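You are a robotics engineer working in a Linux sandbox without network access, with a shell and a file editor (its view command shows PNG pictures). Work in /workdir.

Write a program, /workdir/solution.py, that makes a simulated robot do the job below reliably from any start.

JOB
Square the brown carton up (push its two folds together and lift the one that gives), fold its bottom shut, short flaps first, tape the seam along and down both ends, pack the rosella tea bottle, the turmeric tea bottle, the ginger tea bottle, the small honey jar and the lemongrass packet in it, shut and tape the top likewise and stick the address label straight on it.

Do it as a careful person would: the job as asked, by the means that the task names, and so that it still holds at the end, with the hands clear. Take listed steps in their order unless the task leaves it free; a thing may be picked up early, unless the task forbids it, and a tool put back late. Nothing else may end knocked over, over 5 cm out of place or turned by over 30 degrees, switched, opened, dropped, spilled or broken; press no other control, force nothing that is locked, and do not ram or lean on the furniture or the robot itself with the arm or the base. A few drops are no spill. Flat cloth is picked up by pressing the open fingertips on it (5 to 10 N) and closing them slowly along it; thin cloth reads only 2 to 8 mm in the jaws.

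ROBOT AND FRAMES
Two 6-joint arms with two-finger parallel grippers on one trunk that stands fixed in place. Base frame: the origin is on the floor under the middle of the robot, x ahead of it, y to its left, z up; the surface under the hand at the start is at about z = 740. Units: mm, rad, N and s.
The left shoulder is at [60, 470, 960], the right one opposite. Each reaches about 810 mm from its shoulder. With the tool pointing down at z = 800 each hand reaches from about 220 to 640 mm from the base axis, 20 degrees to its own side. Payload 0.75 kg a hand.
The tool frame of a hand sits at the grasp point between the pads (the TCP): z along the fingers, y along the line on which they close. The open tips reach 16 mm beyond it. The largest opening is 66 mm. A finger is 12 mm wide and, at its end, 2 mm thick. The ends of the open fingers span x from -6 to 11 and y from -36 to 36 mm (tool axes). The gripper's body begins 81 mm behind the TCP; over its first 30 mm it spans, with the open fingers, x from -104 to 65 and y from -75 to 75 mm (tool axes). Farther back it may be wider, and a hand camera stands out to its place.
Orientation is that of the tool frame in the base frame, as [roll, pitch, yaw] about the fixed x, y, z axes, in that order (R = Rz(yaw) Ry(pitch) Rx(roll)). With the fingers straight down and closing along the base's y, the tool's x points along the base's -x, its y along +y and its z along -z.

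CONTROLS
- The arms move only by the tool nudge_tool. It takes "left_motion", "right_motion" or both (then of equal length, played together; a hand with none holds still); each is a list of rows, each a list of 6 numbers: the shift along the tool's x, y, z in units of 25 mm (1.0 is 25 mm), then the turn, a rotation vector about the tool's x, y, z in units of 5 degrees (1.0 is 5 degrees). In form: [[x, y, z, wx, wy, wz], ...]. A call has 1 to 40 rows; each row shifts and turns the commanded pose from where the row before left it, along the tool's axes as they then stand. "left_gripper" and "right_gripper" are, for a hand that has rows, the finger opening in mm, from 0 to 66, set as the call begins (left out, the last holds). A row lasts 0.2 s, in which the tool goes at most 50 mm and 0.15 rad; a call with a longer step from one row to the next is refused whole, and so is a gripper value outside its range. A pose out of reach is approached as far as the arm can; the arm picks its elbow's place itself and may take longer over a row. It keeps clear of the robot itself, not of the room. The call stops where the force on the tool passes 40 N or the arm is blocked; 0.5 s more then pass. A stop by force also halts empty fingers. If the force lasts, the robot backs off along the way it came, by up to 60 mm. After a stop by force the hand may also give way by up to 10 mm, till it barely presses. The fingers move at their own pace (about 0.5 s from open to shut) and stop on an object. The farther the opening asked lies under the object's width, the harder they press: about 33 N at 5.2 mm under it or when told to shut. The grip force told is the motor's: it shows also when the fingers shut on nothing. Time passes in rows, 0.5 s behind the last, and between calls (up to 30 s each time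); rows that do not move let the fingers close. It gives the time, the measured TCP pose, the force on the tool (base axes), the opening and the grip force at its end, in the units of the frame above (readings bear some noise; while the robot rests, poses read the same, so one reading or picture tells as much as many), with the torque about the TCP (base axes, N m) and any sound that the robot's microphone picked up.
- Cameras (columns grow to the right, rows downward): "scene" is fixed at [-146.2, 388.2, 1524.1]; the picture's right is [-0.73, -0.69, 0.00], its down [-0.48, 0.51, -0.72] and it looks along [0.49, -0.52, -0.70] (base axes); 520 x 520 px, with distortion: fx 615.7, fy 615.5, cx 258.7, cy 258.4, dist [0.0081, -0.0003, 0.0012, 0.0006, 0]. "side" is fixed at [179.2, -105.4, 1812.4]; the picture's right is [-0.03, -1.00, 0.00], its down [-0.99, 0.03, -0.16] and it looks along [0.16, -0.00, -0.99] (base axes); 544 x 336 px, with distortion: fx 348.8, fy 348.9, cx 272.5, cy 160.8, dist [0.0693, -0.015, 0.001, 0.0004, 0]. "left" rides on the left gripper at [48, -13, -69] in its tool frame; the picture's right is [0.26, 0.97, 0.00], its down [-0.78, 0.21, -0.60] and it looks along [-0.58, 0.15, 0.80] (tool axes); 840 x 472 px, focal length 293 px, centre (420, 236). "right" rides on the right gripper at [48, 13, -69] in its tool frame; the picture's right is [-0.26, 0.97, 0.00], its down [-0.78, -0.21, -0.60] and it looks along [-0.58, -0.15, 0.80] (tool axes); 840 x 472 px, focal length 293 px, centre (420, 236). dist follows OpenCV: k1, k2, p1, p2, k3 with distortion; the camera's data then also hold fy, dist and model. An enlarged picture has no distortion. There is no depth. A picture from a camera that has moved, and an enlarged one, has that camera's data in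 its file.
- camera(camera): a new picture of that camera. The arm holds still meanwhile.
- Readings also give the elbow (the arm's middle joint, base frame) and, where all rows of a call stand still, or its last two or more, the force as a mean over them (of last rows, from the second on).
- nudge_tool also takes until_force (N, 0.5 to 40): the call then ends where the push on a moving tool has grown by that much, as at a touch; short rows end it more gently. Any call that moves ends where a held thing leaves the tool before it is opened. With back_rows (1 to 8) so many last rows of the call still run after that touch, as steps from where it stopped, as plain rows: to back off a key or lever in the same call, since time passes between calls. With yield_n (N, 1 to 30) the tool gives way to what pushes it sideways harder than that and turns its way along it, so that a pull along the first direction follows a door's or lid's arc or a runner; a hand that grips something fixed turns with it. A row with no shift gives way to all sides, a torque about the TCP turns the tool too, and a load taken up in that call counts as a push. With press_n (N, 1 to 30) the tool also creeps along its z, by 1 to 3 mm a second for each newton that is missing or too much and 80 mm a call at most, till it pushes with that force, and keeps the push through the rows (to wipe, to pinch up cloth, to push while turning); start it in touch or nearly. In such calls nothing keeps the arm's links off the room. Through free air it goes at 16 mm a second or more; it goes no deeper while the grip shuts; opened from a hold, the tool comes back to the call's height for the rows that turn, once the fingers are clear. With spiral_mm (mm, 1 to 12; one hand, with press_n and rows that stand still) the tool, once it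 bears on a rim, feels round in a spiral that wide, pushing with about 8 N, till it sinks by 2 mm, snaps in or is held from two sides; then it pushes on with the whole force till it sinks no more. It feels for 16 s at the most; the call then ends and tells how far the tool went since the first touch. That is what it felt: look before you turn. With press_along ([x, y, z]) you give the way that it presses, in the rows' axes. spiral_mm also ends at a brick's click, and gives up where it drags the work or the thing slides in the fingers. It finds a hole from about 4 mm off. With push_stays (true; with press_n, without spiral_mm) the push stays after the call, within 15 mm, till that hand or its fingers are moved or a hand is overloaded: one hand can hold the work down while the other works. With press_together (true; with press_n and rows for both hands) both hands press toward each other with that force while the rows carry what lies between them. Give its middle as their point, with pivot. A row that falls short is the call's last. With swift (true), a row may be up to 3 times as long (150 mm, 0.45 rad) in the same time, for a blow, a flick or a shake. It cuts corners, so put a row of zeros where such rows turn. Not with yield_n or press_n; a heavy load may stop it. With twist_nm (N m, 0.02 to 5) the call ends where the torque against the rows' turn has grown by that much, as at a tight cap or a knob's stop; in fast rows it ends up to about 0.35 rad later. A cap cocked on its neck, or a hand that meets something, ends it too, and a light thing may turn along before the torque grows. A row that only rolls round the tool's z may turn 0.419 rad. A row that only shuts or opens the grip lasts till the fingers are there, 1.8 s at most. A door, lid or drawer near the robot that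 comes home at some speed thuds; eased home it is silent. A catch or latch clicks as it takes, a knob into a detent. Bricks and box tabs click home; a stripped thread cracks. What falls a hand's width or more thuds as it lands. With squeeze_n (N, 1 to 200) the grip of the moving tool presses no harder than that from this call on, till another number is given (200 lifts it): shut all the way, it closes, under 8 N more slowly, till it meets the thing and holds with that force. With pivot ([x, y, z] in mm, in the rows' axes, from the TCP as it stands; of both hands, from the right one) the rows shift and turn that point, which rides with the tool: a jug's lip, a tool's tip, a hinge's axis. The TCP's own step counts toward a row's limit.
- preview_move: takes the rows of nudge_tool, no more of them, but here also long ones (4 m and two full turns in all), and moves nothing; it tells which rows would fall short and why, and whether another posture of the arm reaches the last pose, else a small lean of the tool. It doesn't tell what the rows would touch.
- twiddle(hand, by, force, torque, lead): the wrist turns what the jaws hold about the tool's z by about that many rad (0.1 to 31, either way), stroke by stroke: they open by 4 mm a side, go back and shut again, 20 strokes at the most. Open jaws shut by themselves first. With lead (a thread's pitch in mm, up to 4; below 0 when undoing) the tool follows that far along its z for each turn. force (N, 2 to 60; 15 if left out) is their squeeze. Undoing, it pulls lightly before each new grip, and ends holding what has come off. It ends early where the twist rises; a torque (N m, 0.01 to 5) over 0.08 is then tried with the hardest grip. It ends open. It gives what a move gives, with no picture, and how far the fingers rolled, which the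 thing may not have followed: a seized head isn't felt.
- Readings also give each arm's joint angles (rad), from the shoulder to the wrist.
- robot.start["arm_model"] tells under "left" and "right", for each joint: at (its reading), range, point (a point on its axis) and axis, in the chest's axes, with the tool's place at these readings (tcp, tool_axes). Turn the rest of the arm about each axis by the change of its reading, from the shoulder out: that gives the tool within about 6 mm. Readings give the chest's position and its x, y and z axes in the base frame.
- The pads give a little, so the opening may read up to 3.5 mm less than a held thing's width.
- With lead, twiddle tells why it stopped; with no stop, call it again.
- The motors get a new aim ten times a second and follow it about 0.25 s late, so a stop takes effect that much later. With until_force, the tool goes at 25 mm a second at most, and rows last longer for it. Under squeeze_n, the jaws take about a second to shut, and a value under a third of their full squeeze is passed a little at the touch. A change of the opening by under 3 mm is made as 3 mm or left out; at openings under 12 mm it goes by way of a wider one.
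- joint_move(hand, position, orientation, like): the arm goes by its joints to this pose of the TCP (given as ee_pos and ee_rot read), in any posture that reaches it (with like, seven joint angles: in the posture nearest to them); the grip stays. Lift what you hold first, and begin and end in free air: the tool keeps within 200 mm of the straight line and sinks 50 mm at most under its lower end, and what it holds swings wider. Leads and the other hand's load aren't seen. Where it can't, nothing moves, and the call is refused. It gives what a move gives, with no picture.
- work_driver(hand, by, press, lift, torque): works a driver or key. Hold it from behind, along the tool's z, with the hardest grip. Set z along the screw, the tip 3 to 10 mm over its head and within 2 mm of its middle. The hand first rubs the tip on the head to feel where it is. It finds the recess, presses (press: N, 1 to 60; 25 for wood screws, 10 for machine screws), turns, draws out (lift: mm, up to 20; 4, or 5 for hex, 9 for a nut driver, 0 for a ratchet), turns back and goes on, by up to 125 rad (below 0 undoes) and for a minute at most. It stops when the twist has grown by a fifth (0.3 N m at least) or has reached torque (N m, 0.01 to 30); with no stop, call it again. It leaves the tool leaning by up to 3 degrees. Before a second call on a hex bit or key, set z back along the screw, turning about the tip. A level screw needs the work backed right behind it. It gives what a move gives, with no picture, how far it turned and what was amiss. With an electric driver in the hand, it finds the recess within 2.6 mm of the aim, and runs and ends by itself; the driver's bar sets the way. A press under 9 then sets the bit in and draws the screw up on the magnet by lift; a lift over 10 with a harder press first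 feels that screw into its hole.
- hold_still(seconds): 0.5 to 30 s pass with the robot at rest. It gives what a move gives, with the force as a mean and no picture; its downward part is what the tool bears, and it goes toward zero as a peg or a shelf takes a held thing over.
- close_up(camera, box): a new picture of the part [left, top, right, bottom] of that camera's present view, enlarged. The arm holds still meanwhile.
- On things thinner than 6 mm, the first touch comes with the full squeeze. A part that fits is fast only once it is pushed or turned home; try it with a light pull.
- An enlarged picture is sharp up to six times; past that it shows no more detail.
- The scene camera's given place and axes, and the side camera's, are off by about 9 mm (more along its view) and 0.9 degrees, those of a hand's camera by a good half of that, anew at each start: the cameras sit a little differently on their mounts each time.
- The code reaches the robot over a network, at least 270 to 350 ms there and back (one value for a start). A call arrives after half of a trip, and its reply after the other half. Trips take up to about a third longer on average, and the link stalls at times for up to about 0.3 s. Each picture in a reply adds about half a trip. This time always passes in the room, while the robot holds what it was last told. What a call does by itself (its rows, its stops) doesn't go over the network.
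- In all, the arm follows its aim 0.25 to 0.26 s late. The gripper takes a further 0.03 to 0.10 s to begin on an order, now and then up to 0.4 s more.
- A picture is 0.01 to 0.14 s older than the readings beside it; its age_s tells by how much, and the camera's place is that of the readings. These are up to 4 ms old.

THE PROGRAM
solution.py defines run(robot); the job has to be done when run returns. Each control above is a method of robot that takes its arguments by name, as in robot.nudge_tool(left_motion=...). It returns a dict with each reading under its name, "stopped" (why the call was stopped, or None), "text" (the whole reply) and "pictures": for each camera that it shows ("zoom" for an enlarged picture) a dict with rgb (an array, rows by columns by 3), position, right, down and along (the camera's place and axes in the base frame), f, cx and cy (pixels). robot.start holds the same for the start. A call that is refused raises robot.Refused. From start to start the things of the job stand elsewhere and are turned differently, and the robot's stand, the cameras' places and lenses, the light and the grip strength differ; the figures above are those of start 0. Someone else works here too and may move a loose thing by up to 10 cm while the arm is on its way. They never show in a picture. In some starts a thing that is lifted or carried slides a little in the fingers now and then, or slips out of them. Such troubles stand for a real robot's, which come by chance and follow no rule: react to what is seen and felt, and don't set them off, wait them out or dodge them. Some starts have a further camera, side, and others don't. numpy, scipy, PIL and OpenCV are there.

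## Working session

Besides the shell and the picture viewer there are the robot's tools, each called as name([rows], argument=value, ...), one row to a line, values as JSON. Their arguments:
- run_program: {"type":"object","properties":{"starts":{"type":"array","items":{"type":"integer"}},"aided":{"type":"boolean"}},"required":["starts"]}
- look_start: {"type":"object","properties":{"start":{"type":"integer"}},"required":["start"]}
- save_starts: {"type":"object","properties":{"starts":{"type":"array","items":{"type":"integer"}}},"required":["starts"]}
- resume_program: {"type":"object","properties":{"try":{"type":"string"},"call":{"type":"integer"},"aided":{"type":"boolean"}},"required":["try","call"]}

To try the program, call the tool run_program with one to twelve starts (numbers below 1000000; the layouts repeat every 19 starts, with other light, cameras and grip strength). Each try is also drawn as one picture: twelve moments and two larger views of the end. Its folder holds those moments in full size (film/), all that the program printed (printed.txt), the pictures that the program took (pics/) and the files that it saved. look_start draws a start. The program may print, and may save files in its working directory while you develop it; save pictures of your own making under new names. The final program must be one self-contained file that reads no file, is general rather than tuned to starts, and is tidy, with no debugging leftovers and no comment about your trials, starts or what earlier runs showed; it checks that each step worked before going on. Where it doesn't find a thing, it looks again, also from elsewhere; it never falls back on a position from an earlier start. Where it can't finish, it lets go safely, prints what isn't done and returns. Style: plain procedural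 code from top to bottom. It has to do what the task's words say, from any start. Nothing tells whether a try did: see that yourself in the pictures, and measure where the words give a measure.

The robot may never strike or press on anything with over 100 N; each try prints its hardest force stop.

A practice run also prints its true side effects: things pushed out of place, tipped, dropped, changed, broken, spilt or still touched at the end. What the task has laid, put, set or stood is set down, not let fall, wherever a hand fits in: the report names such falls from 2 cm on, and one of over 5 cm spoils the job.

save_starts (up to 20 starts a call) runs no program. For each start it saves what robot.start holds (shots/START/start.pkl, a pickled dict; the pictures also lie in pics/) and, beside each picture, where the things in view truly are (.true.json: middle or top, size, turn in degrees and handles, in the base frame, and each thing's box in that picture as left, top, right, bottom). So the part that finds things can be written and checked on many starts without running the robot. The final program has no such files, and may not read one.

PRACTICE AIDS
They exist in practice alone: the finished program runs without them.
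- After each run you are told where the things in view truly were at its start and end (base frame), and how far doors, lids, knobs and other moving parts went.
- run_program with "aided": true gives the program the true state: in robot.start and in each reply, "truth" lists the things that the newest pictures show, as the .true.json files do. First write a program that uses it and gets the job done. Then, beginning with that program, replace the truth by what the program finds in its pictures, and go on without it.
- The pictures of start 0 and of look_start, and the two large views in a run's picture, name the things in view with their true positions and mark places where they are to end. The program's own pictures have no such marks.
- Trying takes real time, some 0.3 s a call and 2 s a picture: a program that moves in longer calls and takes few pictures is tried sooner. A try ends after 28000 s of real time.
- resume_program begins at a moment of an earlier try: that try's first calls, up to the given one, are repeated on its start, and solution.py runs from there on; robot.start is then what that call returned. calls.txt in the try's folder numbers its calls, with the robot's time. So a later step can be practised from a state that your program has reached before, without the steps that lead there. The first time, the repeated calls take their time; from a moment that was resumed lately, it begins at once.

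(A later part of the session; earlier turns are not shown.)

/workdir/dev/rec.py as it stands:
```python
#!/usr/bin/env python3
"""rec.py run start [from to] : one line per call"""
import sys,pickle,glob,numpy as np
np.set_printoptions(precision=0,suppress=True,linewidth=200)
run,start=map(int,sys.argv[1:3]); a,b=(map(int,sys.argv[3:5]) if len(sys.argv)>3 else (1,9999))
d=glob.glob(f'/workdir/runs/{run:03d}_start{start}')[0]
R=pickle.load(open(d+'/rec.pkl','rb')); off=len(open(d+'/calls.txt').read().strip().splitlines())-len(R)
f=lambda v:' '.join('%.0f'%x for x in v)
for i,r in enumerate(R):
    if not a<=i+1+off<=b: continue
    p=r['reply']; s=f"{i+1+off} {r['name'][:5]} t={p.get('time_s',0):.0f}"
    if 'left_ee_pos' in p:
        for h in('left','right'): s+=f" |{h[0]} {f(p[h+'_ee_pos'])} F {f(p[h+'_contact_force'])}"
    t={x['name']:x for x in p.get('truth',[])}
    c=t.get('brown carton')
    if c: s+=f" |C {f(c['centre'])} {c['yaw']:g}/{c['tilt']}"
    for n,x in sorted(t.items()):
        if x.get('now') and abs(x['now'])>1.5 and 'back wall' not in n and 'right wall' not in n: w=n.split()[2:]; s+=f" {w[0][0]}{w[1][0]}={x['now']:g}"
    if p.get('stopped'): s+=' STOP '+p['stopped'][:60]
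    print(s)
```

```bash
cd /workdir/dev; for s in 14 33 52 71; do echo "# $s"; ./rec.py 26 $s 13 40 | sed 's/|l.*|C/C/; s/nudge //' | tr '\n' ';'; echo; done
```

```text
# 14
13 t=26 C 362 -66 742 -91/0 lw=2.1;14 t=29 C 362 -66 742 -91/0 lw=16.5;15 t=31 C 363 -70 753 -91/6 lw=31.7;16 t=33 C 363 -74 774 -91/17 lw=48.3;17 t=35 C 363 -79 792 -91/27 lw=63.9;18 t=37 C 361 -91 814 -92/42 lw=91.1;19 hold_ t=58 C 361 -91 815 -92/42 lw=91.5;20 t=60 C 369 -80 806 -91/33 lw=73.6;21 t=61 C 368 -75 793 -92/27 lw=64.9;22 t=63 C 366 -69 776 -92/18 lw=49.8;23 t=65 C 366 -65 760 -92/10 lw=42.3;24 t=66 C 366 -65 760 -92/10 lw=42.3;25 t=67 C 366 -64 742 -92/0 lw=42.3;26 camer t=0 |C 366 -64 742 -92/0 lw=42.3;27 close t=0 |C 366 -64 742 -92/0 lw=42.3;
# 33
13 t=25 C 363 -65 742 -91/0 lw=2;14 t=28 C 363 -65 742 -91/0 lw=16.1;15 t=30 C 364 -68 754 -91/6 lw=31.5;16 t=31 C 364 -72 774 -91/17 lw=48.1;17 t=33 C 364 -77 792 -91/27 lw=63.5;18 t=35 C 363 -89 815 -92/42 lw=90.4;19 t=37 C 361 -97 825 -92/49 lw=109.6;20 t=39 C 361 -111 834 -93/56 lw=129.9;21 t=42 C 368 -80 808 -95/37 lw=107;22 t=43 C 371 -73 798 -94/31 lw=89.1;23 t=45 C 368 -77 802 -93/34 lw=74.4;24 t=47 C 368 -73 793 -93/28 lw=65.3;25 t=48 C 367 -68 777 -92/19 lw=60.3;26 t=50 C 366 -66 760 -92/10 lw=60.3;27 t=51 C 366 -73 742 -92/0 lw=61;28 t=52 C 366 -73 742 -92/0 lw=61;29 camer t=0 |C 366 -73 742 -92/0 lw=61;30 close t=0 |C 366 -73 742 -92/0 lw=61;
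# 52
13 t=28 C 364 -65 742 -91/0 lw=16.2;14 t=29 C 365 -83 750 -92/4 lw=30.2;15 t=31 C 371 -113 757 -94/8 lw=47.2;16 t=33 C 373 -146 757 -95/8 lw=62.1;17 t=35 C 371 -183 757 -95/8 lw=77.2;18 t=37 C 372 -211 753 -96/6 lw=85.7;19 t=38 C 372 -212 754 -96/6 lw=94;20 t=40 C 372 -211 742 -96/0 lw=87.8;21 t=41 C 372 -211 742 -96/0 lw=88.2;22 t=43 C 377 -157 742 -95/0 lw=39.4;23 t=45 C 377 -157 742 -95/0 lw=39.4;24 t=46 C 377 -157 742 -95/0 lw=39.4;25 camer t=0 |C 377 -157 742 -95/0 lw=39.4;26 close t=0 |C 377 -157 742 -95/0 lw=39.4;
# 71
13 t=27 C 365 -65 742 -91/0 lw=16.1;14 t=29 C 367 -83 750 -92/4 lw=30.2;15 t=31 C 372 -113 757 -94/8 lw=47.9;16 t=33 C 373 -146 757 -95/8 lw=62;17 t=35 C 371 -184 757 -94/8 lw=77.7;18 t=36 C 372 -211 753 -95/6 lw=85.4;19 t=38 C 372 -212 753 -95/6 lw=93.7;20 t=40 C 372 -211 742 -95/0 lw=87.9;21 t=41 C 371 -211 742 -95/0 lw=99.8;22 t=43 C 363 -217 742 -96/0 lw=119.1;23 t=45 C 361 -214 742 -97/0 lw=132.6;24 t=47 C 366 -195 742 -95/0 lw=104.3;25 t=50 C 366 -195 742 -95/0 lw=82.7;26 t=52 C 366 -195 742 -95/0 lw=75.2;27 t=53 C 366 -195 742 -95/0 lw=75.2;28 t=55 C 366 -195 742 -95/0 lw=75.2;29 camer t=0 |C 366 -195 742 -95/0 lw=75.2;30 close t=0 |C 366 -195 742 -95/0 lw=75.2;
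```

```bash
cd /workdir; ls; ls dev; cat dev/lib.py; cat dev/common.py; cat dev/sq.py
```

```text
__pycache__
dev
pics
runs
shots
solution.py
start0
build.sh
common.py
dbg.py
e1.py
e10.py
e2.py
e3.py
e4.py
e5.py
e6.py
e7.py
e8.py
e9.py
fit.py
fit2.py
ids.py
lay.py
lib.py
log
mkid.py
mkres.py
mont.py
plat.py
rec.py
res.py
sq.py
tail.py
vis0.py
import math
import numpy as np
import cv2
from scipy.spatial.transform import Rotation as Rot

TABLE = 740.0
X, Y, Z = np.eye(3)
rad = math.radians
deg = math.degrees
G = {"cmd": {}, "aim": {}, "way": {}, "push": {}, "load": {"left": None, "right": None}, "now": None, "robot": None}
SHOULDER = {"left": np.array([60.0, 470.0, 960.0]), "right": np.array([60.0, -470.0, 960.0])}


class Trouble(Exception):
    pass


def unit(v):
    v = np.asarray(v, float)
    return v / np.linalg.norm(v)


def rotv(axis, angle):
    return Rot.from_rotvec(unit(axis) * angle).as_matrix()


def pose(p, R=None):
    T = np.eye(4)
    T[:3, 3] = p
    if R is not None:
        T[:3, :3] = R
    return T


def at(T, p):
    return np.asarray(p, float) @ T[:3, :3].T + T[:3, 3]


def inv(T):
    return pose(-T[:3, :3].T @ T[:3, 3], T[:3, :3].T)


def shifted(T, d):
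    return pose(T[:3, 3] + np.asarray(d, float), T[:3, :3])


def axes(z, x):
    """Tool axes with the fingers along z and the camera's side toward x."""
    z = unit(z)
    x = unit(np.asarray(x, float) - np.dot(x, z) * z)
    return np.column_stack([x, np.cross(z, x), z])


def down(heading, lean=0.0):
    """Fingers down, the back of the hand toward heading, the tips leaning that way."""
    h = np.array([math.cos(heading), math.sin(heading), 0.0])
    return axes(-Z * math.cos(lean) + h * math.sin(lean), -h * math.cos(lean) - Z * math.sin(lean))


def blend(A, B, t):
    w = Rot.from_matrix(A[:3, :3].T @ B[:3, :3]).as_rotvec()
    return pose(A[:3, 3] + t * (B[:3, 3] - A[:3, 3]), A[:3, :3] @ Rot.from_rotvec(w * t).as_matrix())


def turn_between(A, B):
    return Rot.from_matrix(A[:3, :3].T @ B[:3, :3]).magnitude()


def Rx(a):
    c, s = math.cos(a), math.sin(a)
    return np.array([[1, 0, 0], [0, c, -s], [0, s, c]])


def Ry(a):
    c, s = math.cos(a), math.sin(a)
    return np.array([[c, 0, s], [0, 1, 0], [-s, 0, c]])


def Rz(a):
    c, s = math.cos(a), math.sin(a)
    return np.array([[c, -s, 0], [s, c, 0], [0, 0, 1]])


UPPER, FORE, HAND, BEND = 305.9, 300.0, 199.7, 0.1974
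LIMITS = np.array([[-3.054, 3.054], [-1.815, 1.221], [0.2, 3.106], [-3.054, 3.054], [-1.832, 2.199], [-3.054, 3.054]])
STIFFNESS = np.array([67.0, 200.0, 240.0, 80.0, 140.0, 10.0])
TOOL = np.array([[0, 0, 1], [0, 1, 0], [-1, 0, 0]], float)


def fk(hand, q):
    """Tool pose, elbow and wrist for the six joint angles."""
    s = -1 if hand == "left" else 1
    R = Rz(s * q[0])
    elbow = SHOULDER[hand] + R @ Ry(q[1] + BEND) @ Z * UPPER
    R = R @ Ry(q[1] + q[2] - math.pi / 2)
    wrist = elbow + R @ X * FORE
    R = R @ Rx(s * q[3]) @ Ry(q[4]) @ Rx(s * q[5])
    return pose(wrist + R @ X * HAND, R @ TOOL), elbow, wrist


def ik(hand, T, flip=False):
    """Joint angles (elbow up) for a tool pose, or None where the wrist cannot get there."""
    s = -1 if hand == "left" else 1
    w = T[:3, 3] - T[:3, 2] * HAND - SHOULDER[hand]
    d = np.linalg.norm(w)
    if not 60 < d < UPPER + FORE:
        return None
    heading = math.atan2(w[1], w[0])
    up = math.atan2(math.hypot(w[0], w[1]), w[2]) - math.acos((UPPER ** 2 + d * d - FORE ** 2) / (2 * UPPER * d))
    q1 = up - BEND
    q2 = math.pi - math.acos((UPPER ** 2 + FORE ** 2 - d * d) / (2 * UPPER * FORE)) + BEND
    M = (Rz(heading) @ Ry(q1 + q2 - math.pi / 2)).T @ T[:3, :3] @ TOOL.T
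    k = -1 if flip else 1
    q4 = k * math.acos(np.clip(M[0, 0], -1, 1))
    q3 = math.atan2(k * M[1, 0], -k * M[2, 0])
    q5 = math.atan2(k * M[0, 1], k * M[0, 2])
    return np.array([s * heading, q1, q2, s * q3, q4, s * q5])


def follow(hand, poses, q, margin=0.02):
    """The joints along a path from q on, or None if it leaves their range or makes the wrist jump."""
    out = []
    for T in poses:
        options = [a for a in (ik(hand, T), ik(hand, T, True)) if a is not None]
        if not options:
            return None
        new = min(options, key=lambda a: np.abs(a - q).sum())
        if np.abs(new - q).max() > 1.2 or (new < LIMITS[:, 0] + margin).any() or (new > LIMITS[:, 1] - margin).any():
            G["why"] = (len(out), q.round(2).tolist(), new.round(2).tolist())
            return None
        q = new
        out.append(q)
    return np.array(out)


def joints(hand):
    return np.delete(np.array(G["now"][hand + "_joint angles"]), 2)


def tool(hand):
    now = G["now"]
    return pose(now[hand + "_ee_pos"], Rot.from_euler("xyz", now[hand + "_ee_rot"]).as_matrix())


def force(hand):
    return np.array(G["now"][hand + "_contact_force"])


def gap(hand):
    return G["now"][hand + "_finger_gap"]


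def call(name, **args):
    reply = getattr(G["robot"], name)(**args)
    if "left_ee_pos" in reply:
        G["now"] = reply
    G["last"] = reply
    return reply


def jacobian(hand, q, point=(0, 0, 0)):
    """How a point that rides with the tool shifts (mm) and turns for each joint's turn."""
    T = fk(hand, q)[0]
    moved = [fk(hand, q + 1e-5 * e)[0] for e in np.eye(6)]
    return np.array([np.r_[at(M, point) - at(T, point), Rot.from_matrix(M[:3, :3] @ T[:3, :3].T).as_rotvec()] for M in moved]).T / 1e-5


def lag(hand, q, way):
    """How far the joints rest off their command, by sag and friction, after turning that way (-1 to 1)."""
    T, elbow, wrist = fk(hand, q)
    turn = q[0] * (-1 if hand == "left" else 1)
    e, w, t = ((p - SHOULDER[hand]) @ [math.cos(turn), math.sin(turn), 0] for p in (elbow, wrist, T[:3, 3]))
    upper, fore = (0.5 * e + w + 0.3 * t) / 1.8, (w + 0.4 * t) / 1.4 - e
    sag = np.array([0, 52e-6 * upper, 24e-6 * fore, 0, 0, 0])
    friction = np.array([0.0025, 38e-6 * abs(upper), 24e-6 * abs(fore), 0.002, 0.0035, 0.001])
    return sag - friction * way


def give(hand, q, push):
    """The joints' lead that makes the tool push with that force (N), its load's weight borne."""
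    torque = jacobian(hand, q)[:3].T @ push if np.any(push) else np.zeros(6)
    if G["load"][hand]:
        weight, point = G["load"][hand]
        torque += jacobian(hand, q, point)[2] * weight
    return torque / 1000 / STIFFNESS


def count(a, b, step, turn):
    return max(1, math.ceil(np.linalg.norm(b[:3, 3] - a[:3, 3]) / step), math.ceil(turn_between(a, b) / turn))


def rows(start, poses):
    out = []
    for T in poses:
        D = inv(start) @ T
        out.append([float(v) for v in np.r_[D[:3, 3] / 25, Rot.from_matrix(D[:3, :3]).as_rotvec() / rad(5)]])
        start = T
    return out


def per_hand(value, hand, default=None):
    return value.get(hand, default) if isinstance(value, dict) else default if value is None else value


def move(left=None, right=None, step=25.0, turn=0.11, grip=None, push=None, rest=0, **options):
    """Straight moves through the given poses; two hands' lists are played side by side.

    The commands lead the poses by the joints' sag and friction and by what the push at the end takes."""
    goals = {h: g if isinstance(g, list) else [g] for h, g in (("left", left), ("right", right)) if g is not None}
    poses = {h: [G["aim"][h]] for h in goals}
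    for i in range(max(len(g) for g in goals.values())):
        ends = {h: (poses[h][-1], g[min(i, len(g) - 1)]) for h, g in goals.items()}
        n = max(count(a, b, step, turn) for a, b in ends.values())
        for h, (a, b) in ends.items():
            poses[h] += [blend(a, b, (k + 1) / n) for k in range(n)]
    plan = {}
    for h in goals:
        qs = follow(h, poses[h] + [poses[h][-1]] * rest, joints(h))
        if qs is None:
            raise Trouble(f"the {h} hand cannot reach {np.round(poses[h][-1][:3, 3])}")
        way, before, after = G["way"][h], G["push"][h], np.array(per_hand(push, h, np.zeros(3)), float)
        plan[h] = []
        for k in range(1, len(qs)):
            way = np.clip(way + (qs[k] - qs[k - 1]) / 0.001, -1, 1)
            now = before + (after - before) * min(1, k / min(3, len(qs) - 1))
            q = qs[k] - lag(h, qs[k], way) + give(h, qs[k], now)
            plan[h].append((fk(h, q)[0], fk(h, qs[k])[0], way, now))
    for i in range(0, len(plan[h]), 40):
        args = dict(options)
        for h in plan:
            args[h + "_motion"] = rows(G["cmd"][h], [p[0] for p in plan[h][i:i + 40]])
            if per_hand(grip, h) is not None:
                args[h + "_gripper"] = float(per_hand(grip, h))
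        reply = call("nudge_tool", **args)
        reply["stopped"] = reply["stopped"] or next((k for k in reply if "out of reach" in k), None)
        if reply["stopped"]:
            forget()
            return reply["stopped"]
        for h in plan:
            G["cmd"][h], G["aim"][h], G["way"][h], G["push"][h] = plan[h][i:i + 40][-1]
    return None


def forget():
    """After a stop the commands are where the hands are."""
    for h in SHOULDER:
        G["cmd"][h], G["aim"][h], G["way"][h], G["push"][h] = tool(h), tool(h), np.zeros(6), np.zeros(3)


def mv(hand, goal, **options):
    return move(**{hand: goal}, **options)


def rel(hand, shift, **options):
    return mv(hand, shifted(G["aim"][hand], shift), **options)


def arc(hand, goal):
    """Poses from the present aim to the goal with the joints turning evenly."""
    a, b = ik(hand, G["aim"][hand]), ik(hand, goal)
    if a is None or b is None:
        raise Trouble(f"the {hand} hand cannot reach {np.round(goal[:3, 3])}")
    n = max(1, math.ceil(np.abs(b - a).max() / 0.1))
    return [fk(hand, a + (b - a) * (i + 1) / n)[0] for i in range(n)]


def travel(left=None, right=None, **options):
    goals = {h: arc(h, g) for h, g in (("left", left), ("right", right)) if g is not None}
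    return move(**goals, step=36, turn=0.12, **options)


def swing(hand, T, flip=False):
    q = ik(hand, T, flip)
    way = np.sign(q - joints(hand))
    C = fk(hand, q - lag(hand, q, way))[0]
    call("joint_move", hand=hand, position=[float(v) for v in C[:3, 3]],
         orientation=[float(v) for v in Rot.from_matrix(C[:3, :3]).as_euler("xyz")],
         like=[float(v) for v in np.insert(q, 2, 0)])
    G["cmd"][hand], G["aim"][hand], G["way"][hand], G["push"][hand] = C, T, way, np.zeros(3)


def begin(robot):
    G["robot"] = robot
    G["now"] = G["last"] = robot.start
    if "left_ee_pos" not in robot.start:
        call("hold_still", seconds=0.5)
    forget()
def tip(p,z,R): return pose(np.r_[p[:2],z]-16*R[:,2],R)
def CF():
    c=truth('brown carton'); return pose(c['centre'],Rz(rad(c['yaw'])))
def gs(tag):
    st(tag,['right']); g=truth('tape gun')
    if g: print('   gun',g['centre'],g['yaw'],g['tilt'],g['handles'])
    for n,t in truth().items():
        if 'tape' in n and 'gun' not in n: print('   ',t)
def feel(hand,T,depth=8):
    """lower onto a surface expected at T; returns offset of touch from T"""
    mv(hand,[shifted(T,[0,0,12]),shifted(T,[0,0,-depth])],step=6)
    return tool(hand)[2,3]-T[2,3]
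def touch(hand,T,depth=6,above=14):
    """Lower onto a surface expected at T; returns how far above T the tool came to rest."""
    mv(hand,shifted(T,[0,0,above]),step=15)
    mv(hand,shifted(T,[0,0,-depth]),step=3)
    return tool(hand)[2,3]-T[2,3]
def settle(hand,T,tol=1.0,mask=(1,1,1)):
    """Go to T and correct the aim by the readings; returns the aim's offset."""
    off=np.zeros(3)
    for _ in range(3):
        mv(hand,shifted(T,off),step=6)
        e=(T[:3,3]-tool(hand)[:3,3])*mask
        if np.abs(e).max()<tol: break
        off+=e
    return off
def start2():
    swing('left',pose([330,150,950],down(rad(-60)))); swing('right',pose([350,-300,950],down(rad(30))))
def finger(p,z,R,side,w=66):
    """pose with the tip of one finger (side = +-1 along tool y) at p"""
    return pose(np.r_[p[:2],z]-R@[0,side*w/2,16],R)
def ang(name):
    t=truth(name); return t['now'] if t else None
CORNER=np.array([-6,0,16.])
def folds(th,ps):
    th,ps=rad(th),rad(ps)
    return 220*np.array([0,math.cos(ps),math.sin(ps)]), 150*np.array([0,-math.cos(th-ps),math.sin(th-ps)])
def crack(hover=4.5,leanL=12,leanR=22,F=18):
    start2(); C=CF()
    RL=down(rad(-90),rad(leanL)); RR=down(rad(90),rad(leanR))
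    travel(left=tip(at(C,[-121,0,0]),870,RL),right=tip(at(C,[276,0,0]),790,RR),grip=0)
    T=tip(at(C,[-121,0,0]),740+6*math.sin(rad(leanL)),RL); dl=touch('left',T,4)
    L0=shifted(T,[0,0,dl-2]); mv('left',L0)
    z0=740+6*math.sin(rad(leanR))
    T=tip(at(C,[276,0,0]),z0,RR); dz=touch('right',T,2)
    off=settle('right',tip(at(C,[271,0,0]),z0+dz+hover,RR),0.6)
    R0=shifted(tip(at(C,[254,0,0]),z0+dz+hover,RR),off)
    mv('right',R0,step=3)
    for f in (F/2,F):
        move(left=L0,right=R0,push={'left':[0,-0.85*f,-7],'right':[0,f,0]},rest=2)
    mv('right',shifted(R0,[0,3,35]),push=[0,F,0],step=3); st('lift'); cs()
    a0,c0=folds(16.4,0)
    G['A0']=at(tool('left'),CORNER)-a0; G['C0']=at(tool('right'),CORNER)-c0
def squeeze(th,ps,ll,lr,F,dy=0):
    a,c=folds(th,ps); A=G['A0']+a+[0,dy,0]; C=G['C0']+c+[0,dy,0]; d=unit(A-C)*F
    RL=down(rad(-90),rad(ll)); RR=down(rad(90),rad(lr))
    move(left=pose(A-RL@CORNER,RL),right=pose(C-RR@CORNER,RR),push={'left':-d,'right':d},step=8,turn=0.04); st(f'{th},{ps}'); cs()
```

```bash
cd /workdir; cat dev/dbg.py; cat dev/e10.py; cat dev/e7.py; cat dev/build.sh dev/log dev/rec.py dev/mkres.py
```

```text
_log=open("log.txt","w")
_print=print
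def print(*a):
    _print(*a,file=_log,flush=True)
import time, pickle, json
np.set_printoptions(precision=1, suppress=True, linewidth=200)
def snap(name, cam="scene", box=None):
    r = call("close_up", camera=cam, box=box) if box else call("camera", camera=cam)
    p = r["pictures"]["zoom" if box else cam]
    cv2.imwrite(name + ".png", p["rgb"][:, :, ::-1])
    json.dump(dict({k: (v.tolist() if hasattr(v, "tolist") else v) for k, v in p.items() if k != "rgb"}, truth=r.get("truth"), now={k: v for k, v in G["now"].items() if k.startswith(("left", "right"))}), open(name + ".json", "w"))
    return p
def truth(name=None):
    d = {t["name"]: t for t in G["last"].get("truth", [])}
    return d if name is None else d.get(name) or next((t for n, t in d.items() if n.endswith(name)), None)
def st(tag="", hands=("left", "right")):
    s = f"{tag} t={G['now']['time_s']:.0f}"
    for h in hands:
        T = tool(h); C = G["aim"][h]
        s += f" |{h[0]} {T[:3,3].round().astype(int)} e={T[:3,3]-C[:3,3]} F={force(h).round().astype(int)} g={gap(h):.0f}"
    if G["now"]["stopped"]: s += " STOP " + str(G["now"]["stopped"])[:90]
    extra=[k for k in G["now"] if not k.startswith(("left_","right_","chest","left joints","right joints","stop")) and k not in("stopped","text","time_s","truth","pictures","arm_model")]
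    for k in extra: s+=f" <{k}: {G['now'][k]}>"
    print(s)
def cs(tag=""):
    d = truth(); s = tag
    c = d.get("brown carton")
    if c: s += f" C={np.array(c['centre']).astype(int)} {c['yaw']:g}/{c['tilt']}"
    for n, t in sorted(d.items()):
        if "now" in t and t["now"] and "back wall" not in n:
            w = n.split()[2:]
            s += " " + w[0][0] + w[1][0] + f"={t['now']:g}"
    print(s)

def handview(name, hand, cam="scene", r=130, back=90):
    zoom(name, at(tool(hand), [0, 0, -back]), r, cam)
def zoom(name, P, r=200, cam="scene"):
    c = CAMS.get(cam) or snap("tmp", cam)
    if cam in ("scene", "side"): CAMS[cam] = c
    d = np.asarray(P) - c["position"]; z = d @ c["along"]
    u = c["cx"] + c["f"] * (d @ c["right"]) / z; v = c["cy"] + c["f"] * (d @ c["down"]) / z
    H, W = c["rgb"].shape[:2]; k = min(c["f"] * r / z, H / 2); kw = k * W / H
    u = np.clip(u, kw, W - kw); v = np.clip(v, k, H - k)
    return snap(name, cam, [int(u - kw), int(v - k), int(u + kw), int(v + k)])
CAMS = {}
REC = []
_call = call
def call(name, **args):
    if REC: REC[-1]["G"] = state()
    r = _call(name, **args)
    REC.append({"name": name, "args": args, "reply": {k: v for k, v in r.items() if k not in ("pictures", "text")}})
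    return r

def state():
    import copy
    return copy.deepcopy({k: v for k, v in G.items() if k not in ("robot", "now", "last")})
UP=((30,5,18,22,14),(45,15,23,20,11),(60,25,30,20,8),(87,40,35,20,5))
def look(n): zoom(n,[363,-130,820],240); cs(n)
def let_go():
    squeeze(75,33,35,20,0); squeeze(65,27,35,20,0); squeeze(50,18,30,20,0); squeeze(35,10,25,20,0); rel('right',[0,-30,10]); rel('left',[0,25,20]); look('z1')
def hold():
    crack()
    for a in UP: squeeze(*a)
    call('hold_still',seconds=20); cs('held')
    let_go()
def far():
    crack()
    for a in UP+((105,46,38,20,5),(125,55,42,20,5),(105,35,48,20,2),(90,30,45,20,0)): squeeze(*a)
    let_go()
def flatten(over):
    crack()
    for a in ((30,4,18,22,14,-20),(45,6,28,20,11,-50),(60,6,40,20,8,-85),(75,6,46,20,6,-120),(84,4,50,20,5,-150)): squeeze(*a)
    RR=down(rad(90),rad(20))
    def go(th,F):
        C=G['C0']+folds(th,0)[1]+[0,-150,0]
        mv('right',pose(C-RR@CORNER,RR),push=F,step=8); st(f'{th}',['right']); cs()
    go(88,[0,4,-12])
    rel('left',[0,90,60]); cs('left off')
    if over:
        for th,F in ((100,[0,3,-12]),(115,[0,2,-11]),(130,[0,0,-10]),(110,[0,0,-3])): go(th,F)
    for th in (90,75,60): go(th,[0,0,0])
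    rel('right',[0,-20,30]); look('z2')
def run(robot):
    n=start_no(robot)
    begin(robot)
    {14:hold,33:far,52:lambda:flatten(0),71:lambda:flatten(1)}[n]()
def exact():
    swing('left',pose([330,150,950],down(rad(-60)))); swing('right',pose([350,-300,950],down(rad(60))))
    C=CF()
    RL=down(rad(-90),rad(15)); RR=down(rad(90),rad(20))
    travel(left=tip(at(C,[-122,0,0]),870,RL),right=tip(at(C,[277,0,0]),790,RR),grip=50); st('over')
    mv('left',tip(at(C,[-122,0,0]),741,RL),step=10,push=[0,0,-15]); st('l',['left'])
    T=tip(at(C,[277,0,0]),741.5,RR); dz=feel('right',T,5); st('touch',['right'])
    for hover in (6.5,8,5):
        C=CF()
        mv('right',tip(at(C,[275,0,0]),741.5+dz+hover,RR),step=6); st('hov',['right'])
        rel('right',[0,12,0],step=4); st('in',['right'])
        e=T[2,3]+dz+hover-tool('right')[2,3]
        mv('right',tip(at(C,[246,0,0]),741.5+dz+hover+e,RR),step=4,push=[0,3,0]); st('in',['right']); cs()
        snap(f'r{hover}','right',[300,120,540,255])
        rel('right',[0,0,0],push=[0,15,0],rest=2); st('push'); cs()
        rel('right',[0,0,15],push=[0,22,0],step=3); st('lift'); cs()
        rel('right',[0,0,5],push=[0,30,0],step=2); st('lift'); cs()
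        if truth('left wall')['now']>4: break
        rel('right',[0,0,-18],push=[0,3,0],step=5); rel('right',[0,-35,0],step=8)
    zoom('z1',at(C,[75,0,30]),220); cs()
def sandwich():
    swing('left',pose([330,150,950],down(rad(-60)))); swing('right',pose([350,-300,950],down(rad(60))))
    R=down(0)
    travel(right=tip(at(CF(),[50,0,0]),790,R),grip=66)
    mv('right',tip(at(CF(),[50,0,0]),752,R),step=10,push=[0,0,-10]); rel('right',[50,30,0],step=10,push=[0,0,-10]); st('drag',['right']); rel('right',[0,0,70])
    C=CF()
    RL=down(rad(-80),rad(30)); RR=down(rad(90),rad(12))
    travel(left=tip(at(C,[20,-20,0]),850,RL),right=tip(at(C,[274,-124,0]),790,RR),grip={'left':66,'right':0})
    mv('left',tip(at(C,[20,-20,0]),753,RL),step=10,push=[0,0,-22]); st('l',['left'])
    T=tip(at(C,[274,-124,0]),741,RR); dz=feel('right',T,5); st('touch',['right'])
    mv('right',tip(at(C,[272,-124,0]),741+dz+2.5,RR),step=6); st('hov',['right'])
    mv('right',tip(at(C,[259,-124,0]),741+dz+2.5,RR),step=4,push=[0,6,0]); st('in',['right'])
    cs(); snap('r0','right',[300,120,540,255])
    T0=G['aim']['right']
    for a in (5,10,20,35,50,65):
        mv('right',shifted(T0,[62*(1-math.cos(rad(a))),0,62*math.sin(rad(a))]),step=5,push=[0,8,0]); st(f'a{a}',['right']); cs()
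    zoom('z1',at(C,[160,-60,30]),180); cs()
    rel('right',[0,-35,0],step=10); cs('released')
    call('hold_still',seconds=5); zoom('z2',at(C,[160,-60,30]),180); cs()
def gun_test():
    R=down(0)
    travel(left=pose([330,200,950],R),right=pose([400,-520,950],R),grip=66)
    snap('g0','right')
    g=truth('tape gun')
    T=pose(g['centre'],Rz(rad(g['yaw'])))
    R=down(rad(g['yaw']))
    p=at(T,[-105,-17,0])
    swing('right',pose(p+[0,0,70],R))
    mv('right',pose(p,R),step=10); st('at',['right'])
    rel('right',[0,0,0],grip=0,rest=4)
    nose=at(T,[153,-17,-29]); ax=T[:3,1]
    mv('right',[pose(nose+rotv(ax,rad(a))@(p-nose),R) for a in range(10,71,10)],step=15)
    G['load']['right']=(4.5,[0,0,125])
    rel('right',[0,0,80],step=15)
    z=G['aim']['right'][2,3]
    mv('right',pose([363,-160,z],down(0,rad(16))),step=20,rest=4)
    mv('right',pose([363,-160,z],down(0)),step=20,rest=2); snap('tmp'); gs('over')
    lean=truth('tape gun')['tilt']-90
    mv('right',pose([363,-160,z],down(0,rad(lean))),step=20,rest=2); gs('level')
    W=pose([280,40,920],down(rad(-80),rad(55))); travel(left=W)
    dz=906-truth('tape gun')['centre'][2]
    F=[0,0,-8]
    rel('right',[0,0,dz],step=5,push=F); gs('press')
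    rel('right',[0,-50,0],step=5,push=F); gs('roll')
    zoom(f'h1',[363,-220,800],150)
    P=at(G['aim']['right'],[0,0,246])+[0,-33,0]
    def pitch(a,d=(0,0,0),push=F):
        nonlocal P
        T0=G['aim']['right']; n=8
        mv('right',[pose(P+np.array(d)*k/n+Rx(rad(a*k/n))@(T0[:3,3]-P),Rx(rad(a*k/n))@T0[:3,:3]) for k in range(1,n+1)],step=12,push=push); P=P+d
    pitch(40); gs('lean'); pitch(0,(0,-50,0)); gs('roll'); zoom(f'h2',[363,-240,800],150); snap('i2','left',[300,20,600,190])
    pitch(-40); pitch(0,(0,-30,0)); pitch(-20); gs('lean-'); pitch(0,(0,-50,0)); gs('roll'); zoom(f'h3',[363,-280,800],150); snap('i3','left',[300,20,600,190])
    pitch(20,(0,-40,40),None); zoom(f'h4',[363,-280,800],150); gs('up'); cs()
def run(robot):
    n=start_no(robot)
    begin(robot)
    {14:exact,33:sandwich,6:gun_test}[n]()
#!/bin/sh
# usage: build.sh exp.py  -> solution.py
cd /workdir/dev; cat lib.py dbg.py "$@" tail.py > ../solution.py; python3 -m py_compile ../solution.py
#!/bin/sh
# log [run|-] [start]
r=$1; [ -z "$r" -o "$r" = - ] && r=$(ls /workdir/runs | sort -n | tail -1 | cut -d_ -f1)
for d in /workdir/runs/$(printf %03d $(expr $r + 0))_start${2:-*}; do echo "## $d"; cat $d/log.txt | sed 's/  */ /g; s/\[ /[/g; s/ \]/]/g'; done
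#!/usr/bin/env python3
"""rec.py run start [from to] : one line per call"""
import sys,pickle,glob,numpy as np
np.set_printoptions(precision=0,suppress=True,linewidth=200)
run,start=map(int,sys.argv[1:3]); a,b=(map(int,sys.argv[3:5]) if len(sys.argv)>3 else (1,9999))
d=glob.glob(f'/workdir/runs/{run:03d}_start{start}')[0]
R=pickle.load(open(d+'/rec.pkl','rb')); off=len(open(d+'/calls.txt').read().strip().splitlines())-len(R)
f=lambda v:' '.join('%.0f'%x for x in v)
for i,r in enumerate(R):
    if not a<=i+1+off<=b: continue
    p=r['reply']; s=f"{i+1+off} {r['name'][:5]} t={p.get('time_s',0):.0f}"
    if 'left_ee_pos' in p:
        for h in('left','right'): s+=f" |{h[0]} {f(p[h+'_ee_pos'])} F {f(p[h+'_contact_force'])}"
    t={x['name']:x for x in p.get('truth',[])}
    c=t.get('brown carton')
    if c: s+=f" |C {f(c['centre'])} {c['yaw']:g}/{c['tilt']}"
    for n,x in sorted(t.items()):
        if x.get('now') and abs(x['now'])>1.5 and 'back wall' not in n and 'right wall' not in n: w=n.split()[2:]; s+=f" {w[0][0]}{w[1][0]}={x['now']:g}"
    if p.get('stopped'): s+=' STOP '+p['stopped'][:60]
    print(s)
#!/usr/bin/env python3
"""mkres.py run start call -> res.py holding the program's state after that call of that try"""
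import sys,pickle,base64,glob
run,start,n=map(int,sys.argv[1:4])
d=glob.glob(f'/workdir/runs/{run:03d}_start{start}*')[0]
R=pickle.load(open(d+'/rec.pkl','rb'))
total=len(open(d+'/calls.txt').read().strip().splitlines())
i=n-1-(total-len(R))
print(d,'calls',total,'rec',len(R),'index',i,R[i]['name'])
assert i>=0
now=next((r['reply'] for r in R[i::-1] if 'left_ee_pos' in r['reply']),None)
open('/workdir/dev/res.py','w').write(f'''
def resume(robot):
    import base64
    g,now=pickle.loads(base64.b64decode({base64.b64encode(pickle.dumps((R[i]['G'],now)))!r}))
    G.update(g); G["robot"]=robot; G["last"]=robot.start; G["now"]=robot.start if "left_ee_pos" in robot.start else now
''')
```

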